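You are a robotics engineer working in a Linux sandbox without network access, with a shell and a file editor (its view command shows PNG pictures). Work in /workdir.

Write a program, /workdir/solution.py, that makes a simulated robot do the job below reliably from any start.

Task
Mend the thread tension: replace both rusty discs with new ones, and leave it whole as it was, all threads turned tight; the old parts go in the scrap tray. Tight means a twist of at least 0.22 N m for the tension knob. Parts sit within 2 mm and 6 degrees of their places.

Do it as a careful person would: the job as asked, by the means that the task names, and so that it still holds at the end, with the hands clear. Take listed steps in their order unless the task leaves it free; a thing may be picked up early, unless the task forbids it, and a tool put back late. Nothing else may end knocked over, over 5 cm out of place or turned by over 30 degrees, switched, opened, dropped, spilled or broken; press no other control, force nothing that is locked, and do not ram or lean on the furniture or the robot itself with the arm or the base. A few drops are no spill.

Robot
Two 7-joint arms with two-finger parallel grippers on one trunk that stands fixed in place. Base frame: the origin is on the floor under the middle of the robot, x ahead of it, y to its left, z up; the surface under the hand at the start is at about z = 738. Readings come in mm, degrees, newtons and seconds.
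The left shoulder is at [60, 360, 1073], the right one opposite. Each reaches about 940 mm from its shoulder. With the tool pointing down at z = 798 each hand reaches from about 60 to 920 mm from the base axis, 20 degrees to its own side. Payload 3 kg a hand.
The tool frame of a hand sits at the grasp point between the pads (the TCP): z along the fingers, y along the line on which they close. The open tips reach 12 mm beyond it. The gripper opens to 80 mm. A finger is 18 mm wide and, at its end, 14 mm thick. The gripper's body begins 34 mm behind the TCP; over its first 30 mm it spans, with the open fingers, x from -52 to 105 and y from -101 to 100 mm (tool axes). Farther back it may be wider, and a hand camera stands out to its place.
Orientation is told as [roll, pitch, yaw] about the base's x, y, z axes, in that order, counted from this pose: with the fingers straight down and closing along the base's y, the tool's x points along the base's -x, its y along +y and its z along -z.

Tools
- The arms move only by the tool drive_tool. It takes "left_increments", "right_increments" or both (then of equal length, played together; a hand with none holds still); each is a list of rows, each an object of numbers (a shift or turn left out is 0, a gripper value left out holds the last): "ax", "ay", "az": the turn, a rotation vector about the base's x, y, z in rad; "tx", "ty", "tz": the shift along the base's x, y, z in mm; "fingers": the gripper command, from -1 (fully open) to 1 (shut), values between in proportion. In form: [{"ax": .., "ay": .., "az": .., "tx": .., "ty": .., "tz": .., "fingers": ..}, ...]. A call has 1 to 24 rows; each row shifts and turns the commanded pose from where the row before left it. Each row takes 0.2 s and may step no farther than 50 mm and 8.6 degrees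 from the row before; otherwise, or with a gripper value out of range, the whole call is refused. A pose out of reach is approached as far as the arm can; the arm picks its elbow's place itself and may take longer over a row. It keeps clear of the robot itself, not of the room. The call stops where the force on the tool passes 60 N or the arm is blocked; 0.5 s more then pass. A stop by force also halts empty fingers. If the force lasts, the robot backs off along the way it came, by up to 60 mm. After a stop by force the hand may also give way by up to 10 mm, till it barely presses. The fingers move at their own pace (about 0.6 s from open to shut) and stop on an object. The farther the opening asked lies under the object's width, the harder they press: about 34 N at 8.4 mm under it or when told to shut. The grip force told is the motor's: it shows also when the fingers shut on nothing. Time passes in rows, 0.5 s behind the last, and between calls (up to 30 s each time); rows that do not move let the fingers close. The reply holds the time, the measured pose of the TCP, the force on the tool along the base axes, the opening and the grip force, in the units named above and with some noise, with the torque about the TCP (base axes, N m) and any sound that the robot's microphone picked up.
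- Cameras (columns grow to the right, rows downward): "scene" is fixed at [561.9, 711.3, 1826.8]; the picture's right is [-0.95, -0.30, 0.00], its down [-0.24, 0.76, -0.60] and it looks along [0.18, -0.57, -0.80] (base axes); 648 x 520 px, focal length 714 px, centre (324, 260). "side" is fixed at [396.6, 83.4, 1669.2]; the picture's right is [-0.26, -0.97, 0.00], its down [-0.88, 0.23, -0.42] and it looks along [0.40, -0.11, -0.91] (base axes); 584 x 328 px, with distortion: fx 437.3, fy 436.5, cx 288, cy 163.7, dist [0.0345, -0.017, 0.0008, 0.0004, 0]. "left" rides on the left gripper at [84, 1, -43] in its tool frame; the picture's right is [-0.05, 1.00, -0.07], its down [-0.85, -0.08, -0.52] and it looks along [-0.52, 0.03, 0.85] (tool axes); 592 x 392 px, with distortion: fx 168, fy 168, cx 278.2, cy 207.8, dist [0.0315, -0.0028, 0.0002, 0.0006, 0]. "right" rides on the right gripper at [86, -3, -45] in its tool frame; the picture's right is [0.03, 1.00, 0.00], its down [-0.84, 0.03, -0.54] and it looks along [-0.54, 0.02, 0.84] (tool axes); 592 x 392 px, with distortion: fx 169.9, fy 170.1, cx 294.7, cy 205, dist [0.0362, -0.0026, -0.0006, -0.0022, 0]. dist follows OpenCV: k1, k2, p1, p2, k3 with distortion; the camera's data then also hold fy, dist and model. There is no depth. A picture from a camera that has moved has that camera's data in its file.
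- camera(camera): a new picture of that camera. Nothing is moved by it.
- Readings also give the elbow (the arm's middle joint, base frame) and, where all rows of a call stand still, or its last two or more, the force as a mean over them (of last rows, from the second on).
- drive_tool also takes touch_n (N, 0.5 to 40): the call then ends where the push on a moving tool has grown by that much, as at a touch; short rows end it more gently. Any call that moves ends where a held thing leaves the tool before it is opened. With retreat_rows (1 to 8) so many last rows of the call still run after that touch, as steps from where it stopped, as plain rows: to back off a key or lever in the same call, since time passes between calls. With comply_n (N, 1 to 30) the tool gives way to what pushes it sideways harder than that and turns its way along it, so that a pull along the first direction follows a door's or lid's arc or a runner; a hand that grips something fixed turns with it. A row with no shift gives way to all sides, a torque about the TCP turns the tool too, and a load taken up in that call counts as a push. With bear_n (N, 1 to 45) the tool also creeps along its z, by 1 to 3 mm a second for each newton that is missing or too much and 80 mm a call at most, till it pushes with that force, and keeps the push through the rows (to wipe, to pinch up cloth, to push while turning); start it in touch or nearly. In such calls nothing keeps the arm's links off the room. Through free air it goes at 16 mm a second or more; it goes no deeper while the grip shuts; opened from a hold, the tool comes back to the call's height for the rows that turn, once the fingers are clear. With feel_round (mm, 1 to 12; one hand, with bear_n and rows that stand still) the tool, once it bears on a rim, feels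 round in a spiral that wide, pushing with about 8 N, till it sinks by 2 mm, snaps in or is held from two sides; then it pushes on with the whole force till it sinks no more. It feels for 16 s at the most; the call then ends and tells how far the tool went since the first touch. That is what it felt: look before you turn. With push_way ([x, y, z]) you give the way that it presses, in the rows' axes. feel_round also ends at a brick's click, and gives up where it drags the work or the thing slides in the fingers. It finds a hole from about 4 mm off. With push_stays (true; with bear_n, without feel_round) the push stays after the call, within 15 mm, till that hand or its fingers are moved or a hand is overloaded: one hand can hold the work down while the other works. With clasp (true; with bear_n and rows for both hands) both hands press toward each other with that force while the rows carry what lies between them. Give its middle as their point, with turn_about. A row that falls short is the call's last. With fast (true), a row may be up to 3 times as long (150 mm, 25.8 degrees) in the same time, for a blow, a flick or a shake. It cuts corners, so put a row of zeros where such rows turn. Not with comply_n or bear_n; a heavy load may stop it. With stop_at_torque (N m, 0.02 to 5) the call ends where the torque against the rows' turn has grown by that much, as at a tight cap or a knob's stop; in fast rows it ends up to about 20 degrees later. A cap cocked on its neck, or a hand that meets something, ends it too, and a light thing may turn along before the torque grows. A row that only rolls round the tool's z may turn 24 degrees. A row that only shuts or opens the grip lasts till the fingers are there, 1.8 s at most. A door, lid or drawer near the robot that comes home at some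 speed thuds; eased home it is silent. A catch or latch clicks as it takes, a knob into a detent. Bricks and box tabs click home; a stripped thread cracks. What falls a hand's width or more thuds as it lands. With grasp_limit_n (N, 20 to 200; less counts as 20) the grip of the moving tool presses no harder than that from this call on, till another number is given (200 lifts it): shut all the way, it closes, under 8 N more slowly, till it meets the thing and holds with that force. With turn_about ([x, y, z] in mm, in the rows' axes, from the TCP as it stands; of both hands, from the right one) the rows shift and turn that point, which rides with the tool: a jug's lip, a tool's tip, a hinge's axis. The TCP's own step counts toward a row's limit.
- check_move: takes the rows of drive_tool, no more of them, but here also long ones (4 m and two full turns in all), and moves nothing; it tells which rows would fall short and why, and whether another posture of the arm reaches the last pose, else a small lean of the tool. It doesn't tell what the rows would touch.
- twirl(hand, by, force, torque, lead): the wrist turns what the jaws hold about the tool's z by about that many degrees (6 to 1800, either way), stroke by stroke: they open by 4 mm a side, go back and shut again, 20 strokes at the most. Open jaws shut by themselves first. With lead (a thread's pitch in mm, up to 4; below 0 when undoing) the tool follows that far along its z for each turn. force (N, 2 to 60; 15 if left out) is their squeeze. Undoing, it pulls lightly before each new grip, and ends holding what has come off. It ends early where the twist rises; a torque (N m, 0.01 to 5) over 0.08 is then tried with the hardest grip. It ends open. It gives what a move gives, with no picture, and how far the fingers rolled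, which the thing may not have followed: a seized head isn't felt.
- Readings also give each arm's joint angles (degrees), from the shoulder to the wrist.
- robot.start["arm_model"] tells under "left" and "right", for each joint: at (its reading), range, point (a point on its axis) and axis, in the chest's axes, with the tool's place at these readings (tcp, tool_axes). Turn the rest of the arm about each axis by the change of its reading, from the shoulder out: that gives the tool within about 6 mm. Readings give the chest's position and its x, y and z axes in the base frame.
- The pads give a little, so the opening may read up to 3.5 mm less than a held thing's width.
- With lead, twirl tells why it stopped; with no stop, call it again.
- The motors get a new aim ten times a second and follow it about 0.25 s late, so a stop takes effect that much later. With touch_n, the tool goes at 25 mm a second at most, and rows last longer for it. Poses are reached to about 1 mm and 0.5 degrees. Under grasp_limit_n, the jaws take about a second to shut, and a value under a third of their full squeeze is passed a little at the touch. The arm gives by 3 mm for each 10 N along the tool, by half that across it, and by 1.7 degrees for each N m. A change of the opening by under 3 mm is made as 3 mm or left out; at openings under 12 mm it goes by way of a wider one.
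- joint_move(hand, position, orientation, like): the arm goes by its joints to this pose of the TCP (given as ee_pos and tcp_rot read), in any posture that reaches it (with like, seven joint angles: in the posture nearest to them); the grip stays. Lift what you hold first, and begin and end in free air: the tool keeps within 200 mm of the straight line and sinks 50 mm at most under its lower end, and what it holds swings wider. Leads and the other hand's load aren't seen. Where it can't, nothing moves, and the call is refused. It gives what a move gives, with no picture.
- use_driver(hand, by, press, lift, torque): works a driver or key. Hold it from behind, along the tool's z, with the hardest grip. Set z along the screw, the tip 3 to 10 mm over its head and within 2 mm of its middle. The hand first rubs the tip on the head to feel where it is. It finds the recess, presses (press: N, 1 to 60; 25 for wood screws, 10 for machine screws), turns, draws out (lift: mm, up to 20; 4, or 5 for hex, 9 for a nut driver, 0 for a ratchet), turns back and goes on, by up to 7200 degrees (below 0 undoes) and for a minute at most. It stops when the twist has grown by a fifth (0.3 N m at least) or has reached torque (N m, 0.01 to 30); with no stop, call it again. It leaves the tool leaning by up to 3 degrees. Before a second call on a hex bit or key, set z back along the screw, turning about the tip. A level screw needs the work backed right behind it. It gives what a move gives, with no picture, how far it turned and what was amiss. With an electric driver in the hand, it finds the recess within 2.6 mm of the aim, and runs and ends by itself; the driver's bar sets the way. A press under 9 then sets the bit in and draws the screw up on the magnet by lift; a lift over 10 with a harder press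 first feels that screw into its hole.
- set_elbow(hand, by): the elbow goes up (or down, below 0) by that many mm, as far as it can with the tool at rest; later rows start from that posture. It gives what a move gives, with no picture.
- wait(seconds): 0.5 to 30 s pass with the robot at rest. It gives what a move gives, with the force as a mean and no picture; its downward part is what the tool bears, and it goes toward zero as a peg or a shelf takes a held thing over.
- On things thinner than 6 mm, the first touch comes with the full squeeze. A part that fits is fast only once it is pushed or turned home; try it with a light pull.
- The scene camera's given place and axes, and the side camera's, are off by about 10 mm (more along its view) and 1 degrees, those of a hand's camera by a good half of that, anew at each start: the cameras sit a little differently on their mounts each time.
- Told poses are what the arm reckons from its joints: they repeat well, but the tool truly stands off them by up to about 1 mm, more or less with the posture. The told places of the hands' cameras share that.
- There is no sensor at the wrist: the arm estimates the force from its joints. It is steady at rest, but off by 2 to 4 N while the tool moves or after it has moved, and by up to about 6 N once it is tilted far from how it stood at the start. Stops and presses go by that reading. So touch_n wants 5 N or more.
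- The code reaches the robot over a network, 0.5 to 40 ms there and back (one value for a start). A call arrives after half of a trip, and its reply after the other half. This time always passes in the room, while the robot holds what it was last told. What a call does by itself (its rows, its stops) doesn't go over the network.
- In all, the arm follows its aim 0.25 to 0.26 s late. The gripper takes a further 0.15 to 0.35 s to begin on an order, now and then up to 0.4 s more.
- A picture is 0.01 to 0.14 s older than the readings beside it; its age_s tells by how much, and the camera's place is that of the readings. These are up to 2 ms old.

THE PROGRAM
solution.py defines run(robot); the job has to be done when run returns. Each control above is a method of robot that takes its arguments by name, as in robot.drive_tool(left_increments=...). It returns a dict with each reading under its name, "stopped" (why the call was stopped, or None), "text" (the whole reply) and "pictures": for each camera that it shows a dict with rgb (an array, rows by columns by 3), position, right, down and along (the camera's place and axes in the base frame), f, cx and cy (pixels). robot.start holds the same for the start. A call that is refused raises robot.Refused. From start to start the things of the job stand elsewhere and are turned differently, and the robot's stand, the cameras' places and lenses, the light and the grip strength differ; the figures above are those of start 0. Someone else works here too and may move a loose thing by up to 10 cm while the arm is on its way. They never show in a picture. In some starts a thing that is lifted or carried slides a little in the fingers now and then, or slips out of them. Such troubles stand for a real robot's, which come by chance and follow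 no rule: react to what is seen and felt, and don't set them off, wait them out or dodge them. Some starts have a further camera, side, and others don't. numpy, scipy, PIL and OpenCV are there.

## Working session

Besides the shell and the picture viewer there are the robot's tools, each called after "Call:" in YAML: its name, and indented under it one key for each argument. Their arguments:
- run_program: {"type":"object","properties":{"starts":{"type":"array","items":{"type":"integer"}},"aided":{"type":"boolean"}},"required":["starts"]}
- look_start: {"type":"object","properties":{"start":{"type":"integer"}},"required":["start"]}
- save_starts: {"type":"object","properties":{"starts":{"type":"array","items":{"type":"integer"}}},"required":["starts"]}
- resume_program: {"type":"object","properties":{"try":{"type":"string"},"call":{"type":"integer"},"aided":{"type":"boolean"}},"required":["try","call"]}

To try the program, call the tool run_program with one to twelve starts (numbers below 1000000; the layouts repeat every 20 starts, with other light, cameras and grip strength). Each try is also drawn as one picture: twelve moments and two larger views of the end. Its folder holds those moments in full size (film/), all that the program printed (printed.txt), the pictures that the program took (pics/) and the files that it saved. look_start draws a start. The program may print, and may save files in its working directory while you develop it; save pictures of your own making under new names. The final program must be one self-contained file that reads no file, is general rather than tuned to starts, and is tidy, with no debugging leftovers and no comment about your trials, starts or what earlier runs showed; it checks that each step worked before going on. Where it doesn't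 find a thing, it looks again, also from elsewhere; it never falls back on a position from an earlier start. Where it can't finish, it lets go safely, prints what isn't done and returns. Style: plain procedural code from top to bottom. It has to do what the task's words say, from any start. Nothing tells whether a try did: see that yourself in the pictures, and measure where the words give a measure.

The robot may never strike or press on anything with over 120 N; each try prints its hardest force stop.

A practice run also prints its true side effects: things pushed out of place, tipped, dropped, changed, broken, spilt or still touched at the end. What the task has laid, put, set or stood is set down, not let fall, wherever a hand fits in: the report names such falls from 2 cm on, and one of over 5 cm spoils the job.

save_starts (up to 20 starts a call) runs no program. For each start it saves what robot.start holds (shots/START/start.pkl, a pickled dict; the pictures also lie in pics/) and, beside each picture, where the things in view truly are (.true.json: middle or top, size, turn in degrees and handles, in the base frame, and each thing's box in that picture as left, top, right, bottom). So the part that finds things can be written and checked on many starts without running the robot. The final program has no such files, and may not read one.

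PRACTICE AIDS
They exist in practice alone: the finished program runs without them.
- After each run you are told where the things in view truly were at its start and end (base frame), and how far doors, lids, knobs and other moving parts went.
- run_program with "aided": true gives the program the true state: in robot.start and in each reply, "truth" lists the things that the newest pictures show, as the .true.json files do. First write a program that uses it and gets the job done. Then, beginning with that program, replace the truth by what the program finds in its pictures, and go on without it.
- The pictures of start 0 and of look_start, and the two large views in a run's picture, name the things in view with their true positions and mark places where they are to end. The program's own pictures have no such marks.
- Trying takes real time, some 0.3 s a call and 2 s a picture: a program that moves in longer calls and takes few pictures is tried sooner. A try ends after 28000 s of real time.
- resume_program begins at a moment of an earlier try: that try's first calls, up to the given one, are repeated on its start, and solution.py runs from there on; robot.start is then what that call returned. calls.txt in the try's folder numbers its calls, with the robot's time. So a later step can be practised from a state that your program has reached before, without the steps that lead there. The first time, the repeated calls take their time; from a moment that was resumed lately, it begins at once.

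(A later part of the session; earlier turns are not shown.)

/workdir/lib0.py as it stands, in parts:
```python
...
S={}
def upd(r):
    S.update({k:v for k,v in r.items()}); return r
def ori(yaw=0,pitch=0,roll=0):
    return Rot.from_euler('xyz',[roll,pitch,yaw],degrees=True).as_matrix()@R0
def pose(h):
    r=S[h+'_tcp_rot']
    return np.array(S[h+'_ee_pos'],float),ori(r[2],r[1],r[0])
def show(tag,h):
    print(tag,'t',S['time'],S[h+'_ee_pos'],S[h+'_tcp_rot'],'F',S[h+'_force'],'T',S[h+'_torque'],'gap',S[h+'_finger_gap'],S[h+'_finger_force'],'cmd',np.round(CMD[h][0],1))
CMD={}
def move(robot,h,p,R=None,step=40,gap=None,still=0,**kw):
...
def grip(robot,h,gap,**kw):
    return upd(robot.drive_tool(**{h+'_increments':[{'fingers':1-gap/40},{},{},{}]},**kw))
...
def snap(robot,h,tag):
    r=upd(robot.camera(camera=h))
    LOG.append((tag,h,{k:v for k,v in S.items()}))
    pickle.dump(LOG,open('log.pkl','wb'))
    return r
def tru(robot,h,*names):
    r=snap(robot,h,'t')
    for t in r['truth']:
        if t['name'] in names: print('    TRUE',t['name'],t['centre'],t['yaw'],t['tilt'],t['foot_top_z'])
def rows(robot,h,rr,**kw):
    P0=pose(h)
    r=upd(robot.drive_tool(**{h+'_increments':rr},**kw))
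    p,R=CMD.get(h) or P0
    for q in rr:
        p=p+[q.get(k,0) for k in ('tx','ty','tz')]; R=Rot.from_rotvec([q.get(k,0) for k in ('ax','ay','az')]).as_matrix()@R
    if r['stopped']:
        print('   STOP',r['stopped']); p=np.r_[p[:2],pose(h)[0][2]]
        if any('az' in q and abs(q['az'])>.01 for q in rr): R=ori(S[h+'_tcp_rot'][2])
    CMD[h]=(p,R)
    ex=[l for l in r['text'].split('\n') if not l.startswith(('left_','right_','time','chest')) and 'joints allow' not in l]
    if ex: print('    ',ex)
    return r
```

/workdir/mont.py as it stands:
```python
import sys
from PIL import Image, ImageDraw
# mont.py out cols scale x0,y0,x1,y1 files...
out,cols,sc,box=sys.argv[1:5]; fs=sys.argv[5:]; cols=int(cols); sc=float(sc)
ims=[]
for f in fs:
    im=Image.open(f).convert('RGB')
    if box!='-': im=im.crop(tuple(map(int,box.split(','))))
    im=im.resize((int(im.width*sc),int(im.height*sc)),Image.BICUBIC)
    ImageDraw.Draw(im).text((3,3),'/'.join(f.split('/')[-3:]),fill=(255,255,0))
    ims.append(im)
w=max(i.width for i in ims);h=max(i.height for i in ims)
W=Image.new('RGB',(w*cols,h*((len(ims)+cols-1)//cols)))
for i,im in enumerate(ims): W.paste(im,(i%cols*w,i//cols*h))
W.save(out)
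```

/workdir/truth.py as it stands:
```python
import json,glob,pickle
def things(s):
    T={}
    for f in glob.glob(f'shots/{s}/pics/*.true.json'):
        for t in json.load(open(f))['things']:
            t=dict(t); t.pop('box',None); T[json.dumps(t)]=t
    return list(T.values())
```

```bash
cd /workdir; grep -v "stopped in row" runs/005_start0/printed.txt | head -30 | cut -c1-170; ls runs/005_start0/pics | grep png | tr '\n' ' '; python3 -c "
from truth import *
for s in [20,21,22,27,31]:
    T=things(s)
    o=[]
    for n in ['tension knob','peg board','scrap tray','leaflet']:
        o+=[(n[-4:],t['centre'],t['size'][0],t['yaw']) for t in T if t['name']==n and 'centre' in t]
    print(s,o)
for s in range(40):
    T=things(s)
    k=[t for t in T if t['name']=='tension knob'];l=[t for t in T if t['name']=='leaflet'];c=[t for t in T if t['name']=='spring cup']
    if l and k: print(s,k[0]['centre'],c[0]['yaw'],l[0]['centre'],l[0]['yaw'],l[0]['size'])
print(set((t['name'],t.get('tilt')) for s in range(40) for t in things(s)))
"; python3 mont.py /tmp/a.png 4 2 170,140,410,392 $(ls runs/005_start0/pics/*_left.png | tail -16)
```

```text
at t 5.1 [769.8, 14.2, 846.7] [-0.1, 0.0, -89.9] F [0.4, -1.3, -0.8] T [0.41, -0.1, -0.03] gap 50.0 0.0 cmd [770.  15. 846.]
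0 [770.   14.2 846.6] [769.9  14.1 847.1] [769.95  14.15 846.85] [0. 0. 0.] [4.1, -3.5, -9.6]
1 [770.2  13.2 846.1] [770.1  15.4 846.6] [770.15  14.3  846.35] [0. 0. 0.] [4.2, 1.6, -7.1]
2 [769.9  13.7 847. ] [770.   14.9 847.8] [769.95  14.3  847.4 ] [0. 0. 0.] [-1.4, 1.4, -9.3]
3 [770.  13. 848.] [770.2  15.5 848.4] [770.1   14.25 848.2 ] [0. 0. 0.] [3.4, 3.0, -8.2]
4 [769.9  13.  848.6] [769.9  15.5 848.9] [769.9   14.25 848.75] [0. 0. 0.] [-3.1, 3.6, -5.3]
5 [769.9  13.3 849.2] [770.1  15.2 849.8] [770.    14.25 849.5 ] [0. 0. 0.] [0.7, 0.7, -7.9]
6 [770.   13.7 850.5] [770.1  14.7 851.1] [770.05  14.2  850.8 ] [0.  0.  0.1] [-2.7, 1.2, -11.9]
7 [770.2  13.1 850.5] [770.   15.4 851. ] [770.1   14.25 850.75] [-0.1  0.   0. ] [3.0, 1.2, -8.0]
8 [770.   13.8 851.3] [770.1  14.9 852. ] [770.05  14.35 851.65] [0. 0. 0.] [-2.2, 1.0, -11.8]
9 [770.   13.3 852.8] [770.1  15.3 853.2] [770.05  14.3  853.  ] [0. 0. 0.] [-2.6, 1.8, -7.5]
    TRUE tension knob [770.0, 15.0, 846.0] 76.0 0 [835.0, 857.0]
10 [769.8  13.5 853. ] [770.3  14.6 853.5] [770.05  14.05 853.25] [ 0.3 -1.2  4.8] [-1.8, -0.7, -2.3]
    TRUE tension knob [771.0, 13.0, 851.0] -104.0 0 [840.0, 862.0]
    TRUE tension knob [769.0, 13.0, 885.0] 166.0 0 [874.0, 896.0]
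touch t 135.8 [600.1, 58.7, 755.9] [-0.2, 0.1, -0.1] F [-1.4, -1.7, 0.1] T [0.37, -0.21, 0.05] gap 27.6 34.9 cmd [600.   60.  755.9]
    TRUE tension knob [599.0, 59.0, 749.0] 166.0 0 [738.0, 760.0]
    TRUE tension knob [599.0, 59.0, 749.0] 166.0 0 [738.0, 760.0]
on discs t 144.6 [770.2, 13.7, 813.7] [-0.1, 0.1, -0.1] F [-3.8, -0.4, 0.3] T [0.22, -0.35, -0.09] gap 29.6 0.0 cmd [770.   14.3 813.7]
cup t 147.4 [770.3, 13.8, 815.0] [-0.2, 0.1, -0.1] F [-2.6, 0.0, -1.6] T [0.23, -0.16, -0.09] gap 24.1 33.9 cmd [770.   14.3 815.2]
    TRUE spring cup [770.0, 14.0, 806.0] -104.0 0 [802.0, 810.0]
    TRUE spring cup [770.0, 14.0, 881.0] -104.0 0 [877.0, 886.0]
    TRUE tension spring [770.0, 14.0, 893.0] -103.0 0 [881.0, 905.0]
    TRUE rusty disc [770.0, 14.0, 796.0] -103.0 0 [794.0, 798.0]
    TRUE rusty disc [770.0, 14.0, 800.0] -103.0 0 [798.0, 802.0]
touch t 156.7 [600.8, -1.0, 751.4] [0.1, 0.0, -0.1] F [-0.1, -1.0, -0.5] T [0.19, -0.1, -0.17] gap 24.1 33.9 cmd [600.    0.  751.4]
    TRUE spring cup [601.0, -1.0, 742.0] -104.0 0 [738.0, 747.0]
    TRUE spring cup [601.0, -1.0, 742.0] -104.0 0 [738.0, 746.0]
plate t 169.0 [771.1, 13.0, 806.5] [0.1, -0.1, -0.1] F [-0.8, 0.0, 0.9] T [0.22, -0.1, -0.08] gap 46.2 0.1 cmd [770.   14.3 806.5]
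discs t 171.9 [770.4, 13.6, 807.6] [0.1, 0.0, -0.1] F [-0.2, 0.6, 0.1] T [0.29, -0.12, -0.1] gap 29.3 33.8 cmd [770.   14.3 807.5]
000_left.png 000_right.png 000_scene.png 000_side.png 079_left.png 087_left.png 091_left.png 096_left.png 099_left.png 103_left.png 109_left.png 111_left.png 116_left.png 119_left.png 124_left.png 126_left.png 130_left.png 133_left.png 135_left.png 141_left.png 144_left.png 148_left.png 150_left.png 20 [('knob', [770.0, 15.0, 841.0], 29.0, 68.0), ('oard', [786.0, -210.0, 751.0], 122.0, -83.0), ('tray', [761.0, 198.0, 750.0], 128.0, -133.0)]
21 [('knob', [782.0, 11.0, 843.0], 30.0, 109.0), ('oard', [840.0, -236.0, 749.0], 126.0, -80.0), ('tray', [706.0, 194.0, 747.0], 129.0, -43.0)]
22 [('knob', [713.0, 101.0, 836.0], 29.0, -13.0), ('oard', [780.0, -148.0, 744.0], 123.0, -106.0), ('tray', [683.0, 275.0, 743.0], 125.0, -53.0)]
27 [('knob', [742.0, -100.0, 848.0], 32.0, -118.0), ('oard', [709.0, 182.0, 749.0], 134.0, 111.0), ('tray', [626.0, -251.0, 747.0], 128.0, 52.0)]
31 [('knob', [783.0, 101.0, 854.0], 33.0, -86.0), ('oard', [783.0, -143.0, 752.0], 138.0, -105.0), ('tray', [652.0, 355.0, 749.0], 126.0, -81.0)]
12 [659.0, -77.0, 842.0] -94.0 [833.0, -22.0, 864.0] -93.0 [410.0, 188.0, 259.0]
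14 [616.0, 23.0, 852.0] -89.0 [821.0, -75.0, 881.0] -81.0 [450.0, 206.0, 284.0]
15 [637.0, -71.0, 852.0] -87.0 [895.0, 45.0, 872.0] -77.0 [389.0, 178.0, 246.0]
18 [674.0, -66.0, 851.0] -84.0 [899.0, -25.0, 859.0] -89.0 [401.0, 184.0, 253.0]
19 [775.0, -123.0, 847.0] -90.0 [1007.0, -12.0, 883.0] -86.0 [450.0, 206.0, 284.0]
26 [724.0, 13.0, 834.0] -101.0 [918.0, -133.0, 873.0] -90.0 [450.0, 206.0, 284.0]
32 [659.0, -76.0, 842.0] -94.0 [833.0, -22.0, 864.0] -93.0 [410.0, 188.0, 259.0]
33 [767.0, -58.0, 844.0] -92.0 [989.0, -30.0, 881.0] -94.0 [455.0, 208.0, 287.0]
34 [616.0, 22.0, 852.0] -89.0 [820.0, -75.0, 881.0] -81.0 [450.0, 206.0, 284.0]
35 [637.0, -71.0, 852.0] -87.0 [895.0, 45.0, 872.0] -77.0 [389.0, 178.0, 246.0]
37 [672.0, -31.0, 853.0] -97.0 [897.0, -153.0, 869.0] -83.0 [415.0, 190.0, 262.0]
38 [674.0, -66.0, 851.0] -84.0 [899.0, -25.0, 859.0] -89.0 [401.0, 184.0, 253.0]
39 [775.0, -122.0, 847.0] -90.0 [1007.0, -11.0, 883.0] -86.0 [450.0, 206.0, 284.0]
{('spring cup', 0), ('tension disc', 0), ('rusty disc', 0), ('tension knob', 0), ('tension spring', 0), ('leaflet', 0), ('scrap tray', None), ('peg board', 0), ('scrap tray', 0)}
```

View /tmp/a.png

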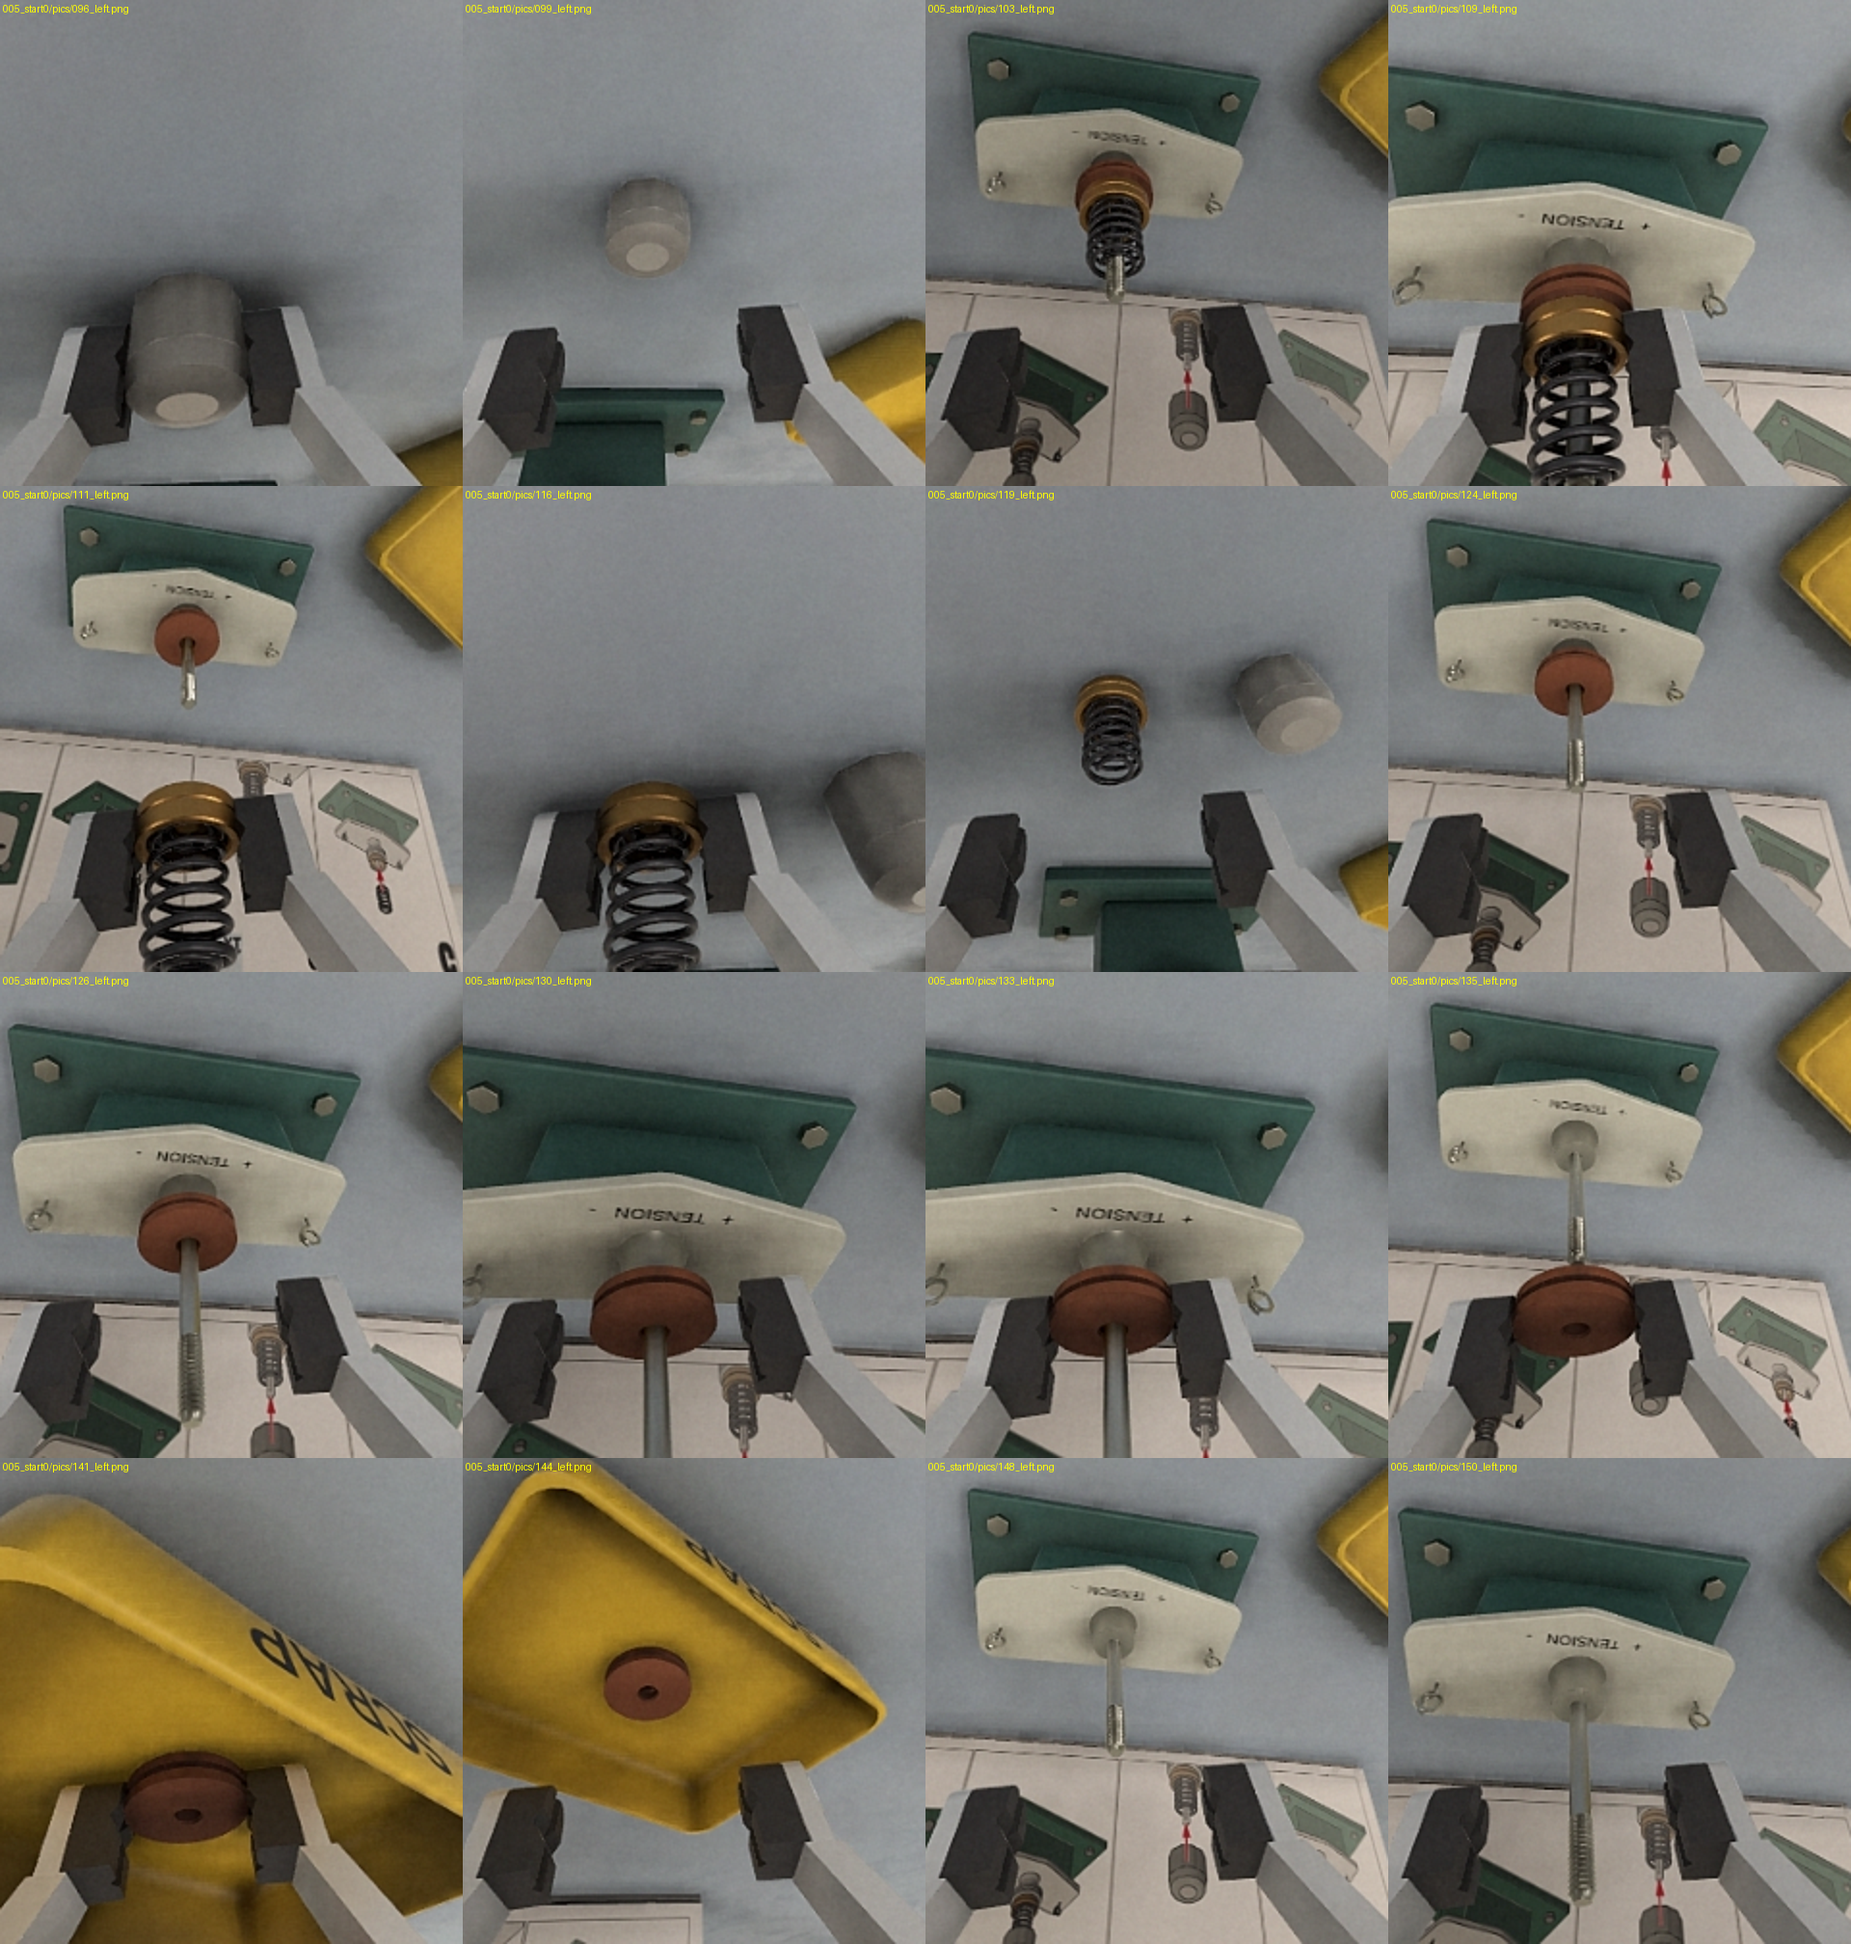

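```bash
cd /workdir; sed -n '66,80p;104,116p' runs/005_start0/calls.txt | tr '\n' ';'
python3 - <<'E'
s=open('lib0.py').read()
s=s.replace("print('   STOP',r['stopped']); ","").replace("and 'joints allow' not in l","and 'joints allow' not in l and 'as much as was asked' not in l")
open('lib0.py','w').write(s)
E
cat lib0.py > solution.py; cat >> solution.py <<'E'
def run(robot):
    upd(robot.start); upd(robot.wait(seconds=.5))
    h='left'
    p,R=pose(h); CMD[h]=(np.array([770,14.3,862]),ori(0))
    c=np.array([770.2,14.2])
    for ax in (1,0):
      for off in (0,.5,-.5,1,-1,1.5,-1.5,2,-2,2.5,-2.5,3,-3):
        xy=c+np.eye(2)[ax]*off
        move(robot,h,np.r_[xy,856],still=2); a=pose(h)[0]
        r=move(robot,h,np.r_[xy,838],step=1.5,touch_n=8); b=pose(h)[0]
        print(ax,off,np.round(a[:2]-c,1),np.round(b[:2]-c,1),b[2],bool(r['stopped']),S[h+'_force'],S[h+'_finger_gap'])
        move(robot,h,np.r_[xy,856],step=4)
      tru(robot,h,'rusty disc')
E
```

```text
66 126.0 s drive_tool;67 126.0 s camera;68 127.5 s drive_tool;69 130.4 s drive_tool;70 130.4 s camera;71 132.1 s drive_tool;72 133.4 s drive_tool;73 135.8 s drive_tool;74 135.8 s camera;75 137.5 s drive_tool;76 138.2 s drive_tool;77 138.2 s camera;78 139.3 s drive_tool;79 140.9 s drive_tool;80 141.7 s drive_tool;104 169.0 s camera;105 170.2 s drive_tool;106 171.9 s drive_tool;107 171.9 s camera;108 173.8 s drive_tool;109 173.8 s camera;110 174.7 s drive_tool;111 176.2 s drive_tool;112 177.5 s drive_tool;113 179.5 s drive_tool;114 179.5 s camera;115 181.2 s drive_tool;116 182.0 s drive_tool;
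```

Call:
resume_program:
  try: "005_start0"
  call: 108
  aided: true

```text
start 0: the program ran to its end; ended at 290 s after 81 calls; force stops 0; side effects: tension old0 is still touched; tension old1 is still touched; picture: runs/007_start0/film.png
truly, at the start (base frame, mm): tension disc middle [782.0, -177.0, 759.0], turned -93.0 degrees; tension disc middle [790.0, -243.0, 759.0], turned 113.0 degrees; spring cup middle [770.0, 15.0, 806.0], turned -103.0 degrees; tension spring middle [770.0, 15.0, 818.0], turned -103.0 degrees; tension knob middle [770.0, 15.0, 841.0], turned 68.0 degrees; rusty disc middle [770.0, 15.0, 796.0], turned -103.0 degrees; rusty disc middle [770.0, 15.0, 800.0], turned -103.0 degrees; scrap tray top [761.0, 198.0, 742.0], turned -133.0 degrees; peg board middle [786.0, -210.0, 751.0], turned -83.0 degrees; scrap tray middle [761.0, 198.0, 750.0], turned -133.0 degrees
truly, at the end (base frame, mm): tension disc middle [782.0, -177.0, 759.0], turned -93.0 degrees; tension disc middle [790.0, -243.0, 759.0], turned 113.0 degrees; spring cup middle [601.0, -1.0, 742.0], turned -104.0 degrees; tension spring middle [601.0, -1.0, 754.0], turned -103.0 degrees; tension knob middle [599.0, 59.0, 749.0], turned 166.0 degrees; rusty disc middle [768.0, 13.0, 846.0], turned -101.0 degrees; rusty disc middle [768.0, 13.0, 849.0], turned -102.0 degrees; scrap tray top [761.0, 198.0, 742.0], turned -133.0 degrees; scrap tray middle [761.0, 198.0, 750.0], turned -133.0 degrees; leaflet middle [1013.0, -18.0, 874.0], turned -106.0 degrees; peg board middle [786.0, -210.0, 751.0], turned -83.0 degrees
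1 0 [ 0.  -0.6] [ 0.2 -0.5] 838.1 False [-1.2, 0.4, 0.3] 29.3
1 0.5 [0.6 0.2] [0.5 0. ] 837.9 False [-1.3, -0.7, 0.4] 29.3
1 -0.5 [ 0.8 -0.8] [ 0.3 -0.8] 852.1 True [-0.6, -1.1, -0.8] 29.3
1 1 [-0.1  0.1] [0.4 0.1] 838.2 False [-1.6, -0.8, 0.3] 29.3
1 -1 [-0.3 -1.5] [ 0.2 -1.4] 852.9 True [-1.9, 0.2, 0.1] 29.3
1 1.5 [0.3 0.4] [0.3 0.3] 838.1 False [-1.8, -1.1, 0.2] 29.3
1 -1.5 [ 0.4 -2.2] [ 0.8 -2.6] 853.5 True [-0.2, -2.9, 2.4] 29.3
1 2 [0.2 1.1] [-0.1  0.6] 838.7 False [-2.8, -2.3, 0.1] 29.3
1 -2 [ 0.1 -2.9] [ 1.2 -3.6] 853.5 True [-2.2, 1.6, -0.1] 29.3
1 2.5 [0.4 1.9] [0.1 0.6] 838.1 False [-2.8, -4.0, 1.4] 29.3
1 -2.5 [ 0.  -3.3] [ 0.4 -3.7] 853.4 True [-1.9, 0.9, -0.8] 29.3
1 3 [0.5 2.1] [1.2 1.7] 853.5 True [0.4, -1.4, -0.6] 29.3
1 -3 [ 0.6 -3.9] [ 1.1 -4.1] 853.4 True [-2.7, -0.5, 0.5] 29.3
    TRUE rusty disc [770.0, 11.0, 845.0] -103.0 0 [843.0, 847.0]
    TRUE rusty disc [770.0, 11.0, 849.0] -103.0 0 [847.0, 851.0]
0 0 [ 0.1 -0.7] [ 0.3 -0.4] 851.8 True [-3.5, -2.4, 0.9] 29.3
0 0.5 [ 0.2 -0.5] [ 0.4 -0.6] 851.6 True [0.1, 0.1, 0.7] 29.3
0 -0.5 [-0.4 -1. ] [ 0.1 -0.6] 838.2 False [-1.1, 1.0, 2.0] 29.3
0 1 [ 0.9 -0.4] [ 1.  -1.2] 852.8 True [-1.1, -0.3, -0.5] 29.3
0 -1 [-0.8 -1. ] [-0.6 -0.2] 837.8 False [0.8, 1.8, 0.4] 29.3
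0 1.5 [ 1.6 -0.8] [ 1.2 -0.9] 853.1 True [-0.9, -0.6, 1.0] 29.3
0 -1.5 [-1.2 -1.3] [-0.6  0.2] 838.6 False [1.6, 1.0, 2.9] 29.3
0 2 [ 2.2 -1.1] [ 2.2 -1.1] 853.3 True [-0.9, -0.2, 0.4] 29.3
0 -2 [-1.8 -0.5] [-0.7  0. ] 841.0 True [5.8, -1.3, 0.2] 29.3
0 2.5 [ 2.4 -0.1] [ 3.5 -1.5] 853.5 True [0.1, 0.0, 0.9] 29.3
0 -2.5 [-2.7 -0.6] [-0.9  0.1] 839.1 False [4.8, -0.2, 1.6] 29.3
0 3 [ 2.5 -0.6] [ 3.6 -0.6] 853.3 True [-0.7, -0.3, -0.7] 29.3
0 -3 [-2.9 -1.4] [-2.3 -1.1] 853.1 True [0.2, -0.2, -0.7] 29.3
    TRUE rusty disc [768.0, 13.0, 846.0] -101.0 3 [843.0, 848.0]
    TRUE rusty disc [768.0, 13.0, 849.0] -102.0 3 [847.0, 852.0]
```

```bash
cd /workdir; cat lib0.py > solution.py; cat >> solution.py <<'E'
def run(robot):
    upd(robot.start); upd(robot.wait(seconds=.5))
    h='left'
    CMD[h]=(np.array([770,14.3,890]),ori(0))
    c=np.array([770.05,14.25])
    for off in (0,-8,-12,-15,-18,-21,-25,-30,12,18):
        xy=c+[off,0]
        move(robot,h,np.r_[xy,812],still=2)
        r=move(robot,h,np.r_[xy,785],step=1.5,touch_n=6); b=pose(h)[0]
        print(off,b,bool(r['stopped']),S[h+'_force'],S[h+'_torque'])
        move(robot,h,np.r_[xy,812],step=6)
    move(robot,h,np.r_[c,890])
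    q=np.array([599.5,58.7])
    move(robot,h,np.r_[q,890]); move(robot,h,np.r_[q,755],step=15,still=2); grip(robot,h,0); show('knob',h)
    move(robot,h,np.r_[q,890]); move(robot,h,np.r_[c,890])
    for ax in (1,0):
      for off in (0,1,-1,2,-2,3,-3):
        xy=c+np.eye(2)[ax]*off
        move(robot,h,np.r_[xy,862],still=2); a=pose(h)[0]
        r=move(robot,h,np.r_[xy,845],step=1.5,touch_n=8); b=pose(h)[0]
        print(ax,off,np.round(a[:2]-c,1),np.round(b[:2]-c,1),b[2],bool(r['stopped']),S[h+'_force'],S[h+'_finger_gap'])
        r=move(robot,h,np.r_[xy,862],step=2,touch_n=12)
        if r['stopped']: print('stuck')
    move(robot,h,np.r_[c,862],ori(90),still=2)
    r=move(robot,h,np.r_[c,845],step=1.5,touch_n=8); show('on',h); tru(robot,h,'tension knob')
    for i in range(14):
        if i<2: r=rows(robot,h,[{'az':np.radians(-10)}]*18,bear_n=6,stop_at_torque=.3); CMD[h]=(np.r_[c,pose(h)[0][2]],CMD[h][1])
        else: r=rows(robot,h,[{'az':np.radians(-10),'tz':-.5/18}]*18,stop_at_torque=.3)
        show('turned',h); tru(robot,h,'tension knob')
        if r['stopped']: break
        grip(robot,h,44)
        rows(robot,h,[{'az':np.radians(20)}]*9+[{}]); grip(robot,h,0)
    for i in range(5):
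        r=rows(robot,h,[{'az':np.radians(-1.)}]*2+[{}]*3); show('more',h); tru(robot,h,'tension knob')
        if abs(S[h+'_torque'][2])>.5: break
    grip(robot,h,44); show('open',h); tru(robot,h,'tension knob')
    move(robot,h,np.r_[c,900])
E
```

```text
(no output)
```

Call:
resume_program:
  try: "005_start0"
  call: 124
  aided: true

```text
start 0: the program ran to its end; ended at 337 s after 102 calls; force stops 0; side effects: none; picture: runs/008_start0/film.png
truly, at the start (base frame, mm): tension disc middle [782.0, -177.0, 759.0], turned -93.0 degrees; tension disc middle [790.0, -243.0, 759.0], turned 113.0 degrees; spring cup middle [770.0, 15.0, 806.0], turned -103.0 degrees; tension spring middle [770.0, 15.0, 818.0], turned -103.0 degrees; tension knob middle [770.0, 15.0, 841.0], turned 68.0 degrees; rusty disc middle [770.0, 15.0, 796.0], turned -103.0 degrees; rusty disc middle [770.0, 15.0, 800.0], turned -103.0 degrees; scrap tray top [761.0, 198.0, 742.0], turned -133.0 degrees; peg board middle [786.0, -210.0, 751.0], turned -83.0 degrees; scrap tray middle [761.0, 198.0, 750.0], turned -133.0 degrees
truly, at the end (base frame, mm): tension disc middle [782.0, -177.0, 759.0], turned -93.0 degrees; tension disc middle [790.0, -243.0, 759.0], turned 113.0 degrees; spring cup middle [601.0, -1.0, 742.0], turned -104.0 degrees; tension spring middle [601.0, -1.0, 754.0], turned -103.0 degrees; tension knob middle [770.0, 15.0, 846.0], turned -5.0 degrees; rusty disc middle [762.0, 197.0, 744.0], turned -103.0 degrees; rusty disc middle [762.0, 197.0, 747.0], turned -103.0 degrees; scrap tray top [761.0, 198.0, 742.0], turned -133.0 degrees; scrap tray middle [761.0, 198.0, 750.0], turned -133.0 degrees; leaflet middle [1013.0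, -18.0, 874.0], turned -106.0 degrees; peg board middle [786.0, -210.0, 751.0], turned -83.0 degrees
1.8] 857.3 True [-1.9, -1.6, -0.5] 27.6
1 3 [-0.8  3.1] [-0.   3.1] 857.7 True [-3.3, -0.6, 0.0] 27.6
1 -3 [-1.1 -2.8] [ 0.1 -3.2] 858.0 True [-2.7, -2.0, -0.6] 27.6
0 0 [-0.8 -0.1] [-0.3 -0.1] 852.8 True [-0.5, 0.0, 2.9] 27.6
0 1 [0.4 0.2] [0.2 0.3] 856.6 True [-0.7, -1.6, 0.5] 27.6
0 -1 [-1.5  0.1] [-0.9 -0.1] 853.1 True [-1.2, -1.0, 0.6] 27.6
0 2 [1.2 0.2] [ 1.9 -0.2] 858.6 True [-0.9, -1.2, 0.7] 27.6
0 -2 [-2.3 -0.1] [-1.2  0.1] 853.0 True [3.0, -1.4, 0.6] 27.6
0 3 [ 1.6 -0.1] [ 2.8 -0.1] 858.5 True [-2.1, -0.5, 0.6] 27.6
0 -3 [-3.6  0.1] [-1.6 -0.2] 853.0 True [4.3, -1.3, 0.3] 27.6
on t 312.5 [769.8, 13.5, 856.7] [-0.2, 0.1, 89.8] F [-0.7, -0.6, -0.3] T [0.23, -0.09, -0.1] gap 27.6 34.0 cmd [770.   14.2 856.7]
    TRUE tension knob [770.0, 15.0, 850.0] -105.0 0 [839.0, 861.0]
turned t 317.8 [770.0, 15.5, 852.7] [0.0, -0.1, -90.1] F [1.8, 0.7, 4.3] T [0.23, -0.07, -0.09] gap 27.6 34.2 cmd [770.   14.2 852.7]
    TRUE tension knob [770.0, 15.0, 846.0] 75.0 0 [835.0, 857.0]
     ['stopped in row 8 (left hand): the torque grew by the amount asked; the commanded pose is now the measured one']
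turned t 327.1 [770.0, 14.2, 849.4] [-0.2, -0.3, 20.0] F [-1.2, -3.3, 1.7] T [0.52, -0.21, -0.07] gap 27.7 33.9 cmd [770.   14.2 849.4]
    TRUE tension knob [770.0, 15.0, 846.0] 5.0 0 [835.0, 856.0]
more t 328.7 [770.0, 14.2, 849.4] [-0.2, -0.3, 18.2] F [-1.0, -2.0, -0.4] T [0.31, -0.11, -0.21] gap 27.7 33.5 cmd [770.   14.2 849.4]
    TRUE tension knob [770.0, 15.0, 846.0] 3.0 0 [835.0, 856.0]
more t 330.2 [770.0, 14.2, 849.4] [-0.2, -0.3, 15.9] F [-1.3, 0.1, -1.3] T [0.11, -0.11, -0.19] gap 27.7 34.3 cmd [770.   14.2 849.4]
    TRUE tension knob [770.0, 15.0, 846.0] 1.0 0 [835.0, 856.0]
more t 331.7 [770.0, 14.2, 849.4] [-0.2, -0.3, 14.0] F [-1.7, 0.7, -1.1] T [-0.01, -0.19, -0.19] gap 27.7 33.8 cmd [770.   14.2 849.4]
    TRUE tension knob [770.0, 15.0, 846.0] -1.0 0 [835.0, 856.0]
more t 333.2 [770.0, 14.2, 849.4] [-0.2, -0.3, 12.0] F [-0.8, 0.7, 0.1] T [0.07, -0.05, -0.18] gap 27.7 34.0 cmd [770.   14.2 849.4]
    TRUE tension knob [770.0, 15.0, 846.0] -3.0 0 [835.0, 856.0]
more t 334.7 [770.0, 14.3, 849.4] [-0.2, -0.3, 10.1] F [-1.4, 0.3, -1.1] T [0.16, -0.3, -0.18] gap 27.7 34.3 cmd [770.   14.2 849.4]
    TRUE tension knob [770.0, 15.0, 846.0] -5.0 0 [835.0, 856.0]
open t 336.5 [770.0, 14.2, 849.4] [-0.2, -0.3, 10.1] F [-1.3, 0.1, -1.1] T [0.16, -0.3, -0.19] gap 43.9 0.1 cmd [770.   14.2 849.4]
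    TRUE tension knob [770.0, 15.0, 846.0] -5.0 0 [835.0, 856.0]
```

```bash
cd /workdir; d=$(ls -d runs/* | tail -1); head -36 $d/printed.txt | cut -c1-180
```

```text
0 [770.4  12.8 806.6] True [-1.4, -0.1, 0.1] [0.23, -0.2, -0.07]
-8 [762.5  12.7 806.4] True [-1.0, -0.3, 0.4] [0.22, -0.12, -0.03]
-12 [758.6  13.1 806.5] True [-1.6, 0.4, 0.4] [0.2, -0.18, -0.12]
-15 [755.1  13.2 806.5] True [-2.2, -0.7, 0.9] [0.15, -0.22, -0.07]
-18 [752.2  13.4 805.1] True [-0.9, -0.9, 0.9] [0.33, -0.02, -0.04]
-21 [749.4  12.9 794.6] True [-2.0, -0.6, 0.7] [0.23, -0.27, -0.14]
-25 [744.9  13.4 794.7] True [-1.6, 0.9, -0.1] [0.06, -0.26, -0.12]
-30 [740.7  12.8 795.4] True [-0.5, 0.6, -1.0] [0.13, -0.11, -0.06]
12 [782.   13.8 806.4] True [-0.9, 1.2, 1.3] [0.02, -0.19, -0.06]
18 [786.9  14.6 806.1] True [1.5, -0.3, -0.3] [0.31, 0.13, -0.07]
knob t 240.2 [599.3, 59.1, 754.7] [0.1, -0.1, 0.0] F [-3.1, 0.2, 0.4] T [0.18, -0.37, -0.16] gap 27.6 33.9 cmd [599.5  58.7 755. ]
1 0 [-1.  -0.2] [-0.2 -0.1] 852.3 True [-1.6, 0.4, 2.7] 27.6
1 1 [-0.3  0.9] [-0.1 -0.1] 852.6 True [0.8, -2.1, -1.9] 27.6
1 -1 [-0.4 -0.7] [-0.2 -0.1] 852.6 True [0.1, 0.1, -0.1] 27.6
1 2 [-0.4  2.4] [-0.8  0.9] 856.8 True [0.7, -1.2, 0.3] 27.6
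1 -2 [-0.8 -1.8] [-0.2 -1.8] 857.3 True [-1.9, -1.6, -0.5] 27.6
1 3 [-0.8  3.1] [-0.   3.1] 857.7 True [-3.3, -0.6, 0.0] 27.6
1 -3 [-1.1 -2.8] [ 0.1 -3.2] 858.0 True [-2.7, -2.0, -0.6] 27.6
0 0 [-0.8 -0.1] [-0.3 -0.1] 852.8 True [-0.5, 0.0, 2.9] 27.6
0 1 [0.4 0.2] [0.2 0.3] 856.6 True [-0.7, -1.6, 0.5] 27.6
0 -1 [-1.5  0.1] [-0.9 -0.1] 853.1 True [-1.2, -1.0, 0.6] 27.6
0 2 [1.2 0.2] [ 1.9 -0.2] 858.6 True [-0.9, -1.2, 0.7] 27.6
0 -2 [-2.3 -0.1] [-1.2  0.1] 853.0 True [3.0, -1.4, 0.6] 27.6
0 3 [ 1.6 -0.1] [ 2.8 -0.1] 858.5 True [-2.1, -0.5, 0.6] 27.6
0 -3 [-3.6  0.1] [-1.6 -0.2] 853.0 True [4.3, -1.3, 0.3] 27.6
on t 312.5 [769.8, 13.5, 856.7] [-0.2, 0.1, 89.8] F [-0.7, -0.6, -0.3] T [0.23, -0.09, -0.1] gap 27.6 34.0 cmd [770.   14.2 856.7]
    TRUE tension knob [770.0, 15.0, 850.0] -105.0 0 [839.0, 861.0]
turned t 317.8 [770.0, 15.5, 852.7] [0.0, -0.1, -90.1] F [1.8, 0.7, 4.3] T [0.23, -0.07, -0.09] gap 27.6 34.2 cmd [770.   14.2 852.7]
    TRUE tension knob [770.0, 15.0, 846.0] 75.0 0 [835.0, 857.0]
     ['stopped in row 8 (left hand): the torque grew by the amount asked; the commanded pose is now the measured one']
turned t 327.1 [770.0, 14.2, 849.4] [-0.2, -0.3, 20.0] F [-1.2, -3.3, 1.7] T [0.52, -0.21, -0.07] gap 27.7 33.9 cmd [770.   14.2 849.4]
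    TRUE tension knob [770.0, 15.0, 846.0] 5.0 0 [835.0, 856.0]
more t 328.7 [770.0, 14.2, 849.4] [-0.2, -0.3, 18.2] F [-1.0, -2.0, -0.4] T [0.31, -0.11, -0.21] gap 27.7 33.5 cmd [770.   14.2 849.4]
    TRUE tension knob [770.0, 15.0, 846.0] 3.0 0 [835.0, 856.0]
more t 330.2 [770.0, 14.2, 849.4] [-0.2, -0.3, 15.9] F [-1.3, 0.1, -1.3] T [0.11, -0.11, -0.19] gap 27.7 34.3 cmd [770.   14.2 849.4]
    TRUE tension knob [770.0, 15.0, 846.0] 1.0 0 [835.0, 856.0]
```

```bash
cd /workdir; cat lib0.py > solution.py; cat >> solution.py <<'E'
def run(robot):
    upd(robot.start); 
    h='left'
    c=np.array([770.05,14.25])
    move(robot,h,np.r_[c,900],ori(0),gap=44)
    move(robot,h,np.r_[c,845],still=2); grip(robot,h,0)
    def rep(tag):
        r=snap(robot,h,'t'); k=[t for t in r['truth'] if t['name']=='tension knob'][0]
        print(tag,S[h+'_tcp_rot'][2],k['yaw'],S[h+'_torque'][2],S[h+'_force'],S[h+'_finger_gap'],S[h+'_finger_force'])
    rep('0')
    for i in range(14):
        rows(robot,h,[{'az':np.radians(1.5 if i<10 else 5)}]*2+[{}]*2); rep('undo')
    for i in range(34):
        rows(robot,h,[{'az':np.radians(-5 if i<4 else -1.5)}]*2+[{}]*2); rep('do')
    grip(robot,h,44); rep('open')
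    move(robot,h,np.r_[c,900])
E
```

```text
(no output)
```

Call:
run_program:
  starts: [0]
  aided: true

```text
start 0: the program ran to its end; ended at 72 s after 103 calls; force stops 0; side effects: none; picture: runs/009_start0/film.png
truly, at the start (base frame, mm): tension disc middle [782.0, -177.0, 759.0], turned -93.0 degrees; tension disc middle [790.0, -243.0, 759.0], turned 113.0 degrees; spring cup middle [770.0, 15.0, 806.0], turned -103.0 degrees; tension spring middle [770.0, 15.0, 818.0], turned -103.0 degrees; tension knob middle [770.0, 15.0, 841.0], turned 68.0 degrees; rusty disc middle [770.0, 15.0, 796.0], turned -103.0 degrees; rusty disc middle [770.0, 15.0, 800.0], turned -103.0 degrees; scrap tray top [761.0, 198.0, 742.0], turned -133.0 degrees; peg board middle [786.0, -210.0, 751.0], turned -83.0 degrees; scrap tray middle [761.0, 198.0, 750.0], turned -133.0 degrees
truly, at the end (base frame, mm): tension disc middle [782.0, -177.0, 759.0], turned -93.0 degrees; tension disc middle [790.0, -243.0, 759.0], turned 113.0 degrees; spring cup middle [770.0, 15.0, 806.0], turned -103.0 degrees; tension spring middle [770.0, 15.0, 818.0], turned -103.0 degrees; tension knob middle [770.0, 15.0, 841.0], turned 14.0 degrees; rusty disc middle [770.0, 15.0, 796.0], turned -103.0 degrees; rusty disc middle [770.0, 15.0, 800.0], turned -103.0 degrees; scrap tray top [761.0, 198.0, 742.0], turned -133.0 degrees; scrap tray middle [761.0, 198.0, 750.0], turned -133.0 degrees; leaflet middle [1013.0, -18.0, 874.0], turned -106.0 degrees; peg board middle [786.0, -210.0, 751.0], turned -83.0 degrees
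0 0.0 68.0 0.04 [-0.7, 0.3, -0.7] 28.1 34.3
undo 2.9 71.0 -0.12 [0.9, -0.9, 0.0] 28.1 34.6
undo 6.0 74.0 -0.16 [-2.0, -2.2, 0.4] 28.1 34.1
undo 9.1 77.0 -0.09 [-2.3, -0.8, 1.6] 28.1 33.9
undo 11.8 80.0 -0.13 [-0.8, -1.8, 0.1] 28.1 34.2
undo 14.9 83.0 -0.04 [0.6, -1.0, -1.6] 28.1 33.9
undo 17.9 86.0 -0.06 [-0.4, -1.2, 0.4] 28.1 33.9
undo 20.7 89.0 0.0 [-0.8, 2.4, 0.6] 28.1 33.6
undo 23.8 92.0 -0.04 [0.0, -1.0, 0.5] 28.1 33.9
undo 27.1 96.0 -0.05 [-3.5, 0.7, 0.8] 28.1 34.1
undo 29.9 98.0 -0.1 [2.1, -2.9, -1.3] 28.1 33.9
undo 40.0 109.0 -0.13 [-2.7, 1.7, 2.3] 28.1 34.7
undo 50.1 119.0 -0.14 [-2.5, 1.1, 1.6] 28.1 34.1
undo 60.1 129.0 -0.12 [-1.2, -0.9, 1.3] 28.1 33.8
undo 69.8 139.0 -0.17 [2.4, -3.1, -1.7] 28.1 34.0
do 60.1 129.0 -0.16 [-2.5, 1.6, -0.6] 28.1 34.4
do 50.0 119.0 -0.08 [-0.7, -0.2, -1.9] 28.1 33.9
do 39.9 109.0 -0.14 [-3.0, 0.9, -0.4] 28.1 34.0
do 30.0 99.0 -0.12 [0.5, -0.9, -0.7] 27.9 34.1
do 27.2 97.0 -0.13 [0.8, -0.9, -1.2] 27.9 33.8
do 24.1 94.0 -0.09 [1.4, -1.1, 0.0] 27.9 34.1
do 21.0 91.0 -0.08 [-2.3, 2.1, 1.6] 27.9 33.6
do 18.1 88.0 -0.22 [-0.9, -0.8, -0.6] 27.9 33.6
do 15.2 85.0 -0.17 [1.3, 1.0, 0.1] 27.9 34.2
do 11.8 82.0 -0.19 [0.1, -2.0, 0.7] 27.9 34.2
do 9.1 80.0 -0.08 [3.3, -1.1, 0.7] 27.9 33.7
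do 6.2 77.0 -0.14 [1.5, -0.9, -1.0] 27.9 34.3
do 2.9 74.0 -0.19 [2.0, -1.4, 1.0] 27.9 34.1
do -0.1 71.0 -0.16 [-0.8, -0.8, 1.2] 27.9 34.3
do -2.8 69.0 -0.05 [-0.5, 0.4, -0.5] 27.9 34.0
do -6.0 66.0 -0.13 [0.9, -1.2, -1.6] 27.9 33.8
do -9.1 63.0 -0.12 [0.4, -2.1, -1.8] 27.7 34.7
do -11.8 61.0 -0.06 [-0.5, 1.6, -0.2] 27.7 34.0
do -15.1 57.0 -0.01 [-2.9, 1.3, 0.7] 27.7 33.9
do -18.0 55.0 -0.17 [-2.7, 2.5, -0.1] 27.7 34.4
do -20.9 52.0 -0.22 [-3.4, 2.0, 0.8] 27.7 34.0
do -23.7 49.0 -0.14 [-2.3, 3.7, -0.3] 27.7 33.9
do -27.1 46.0 -0.13 [0.1, 1.2, -1.5] 27.7 34.2
do -29.9 43.0 -0.02 [0.5, 0.1, -0.3] 27.7 34.0
do -33.2 40.0 -0.07 [-2.0, 0.1, 0.1] 27.7 34.1
do -36.0 37.0 -0.14 [-2.3, 1.4, -0.5] 27.7 33.5
do -38.8 34.0 -0.04 [-2.3, 2.7, -0.3] 27.7 34.1
do -42.1 31.0 -0.17 [-4.6, 2.9, 0.9] 27.7 34.0
do -45.0 28.0 -0.19 [-2.5, 2.6, 0.6] 27.7 33.5
do -47.9 25.0 -0.12 [-2.8, 0.9, -1.7] 27.7 34.1
do -51.0 22.0 -0.1 [-1.6, 1.1, -0.8] 27.7 34.3
do -53.8 20.0 -0.15 [-4.0, 3.3, 1.1] 27.7 34.4
do -57.1 16.0 -0.09 [-0.4, 2.5, -0.6] 27.7 33.4
do -60.0 14.0 -0.08 [-3.0, 3.3, 0.0] 27.7 34.2
open -59.9 14.0 -0.08 [-0.6, -0.3, -0.7] 43.9 0.1
```

```bash
cd /workdir; cat lib0.py > solution.py; cat >> solution.py <<'E'
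def run(robot):
    upd(robot.start); 
    h='left'
    c=np.array([770.05,14.25])
    move(robot,h,np.r_[c,900],ori(90),gap=44)
    move(robot,h,np.r_[c,845],still=2); grip(robot,h,0)
    def rep(tag):
        r=snap(robot,h,'t'); k=[t for t in r['truth'] if t['name']=='tension knob'][0]
        print(tag,round(S[h+'_tcp_rot'][2]-90),(k['yaw']-68+360)%360-360,S[h+'_torque'][2],S[h+'_finger_gap'],end=' | ')
    rep('0')
    rows(robot,h,[{'az':np.radians(-10)}]*5+[{}]*2)
    for i in range(36):
        rows(robot,h,[{'az':np.radians(-2.5)}]*2+[{}]*2); rep('')
    grip(robot,h,44); rep('open')
    grip(robot,h,0)
    for i in range(10):
        rows(robot,h,[{'az':np.radians(2.5)}]*2+[{}]*2); rep('u')
    grip(robot,h,44); rep('open')
    move(robot,h,np.r_[c,900])
E
```

```text
(no output)
```

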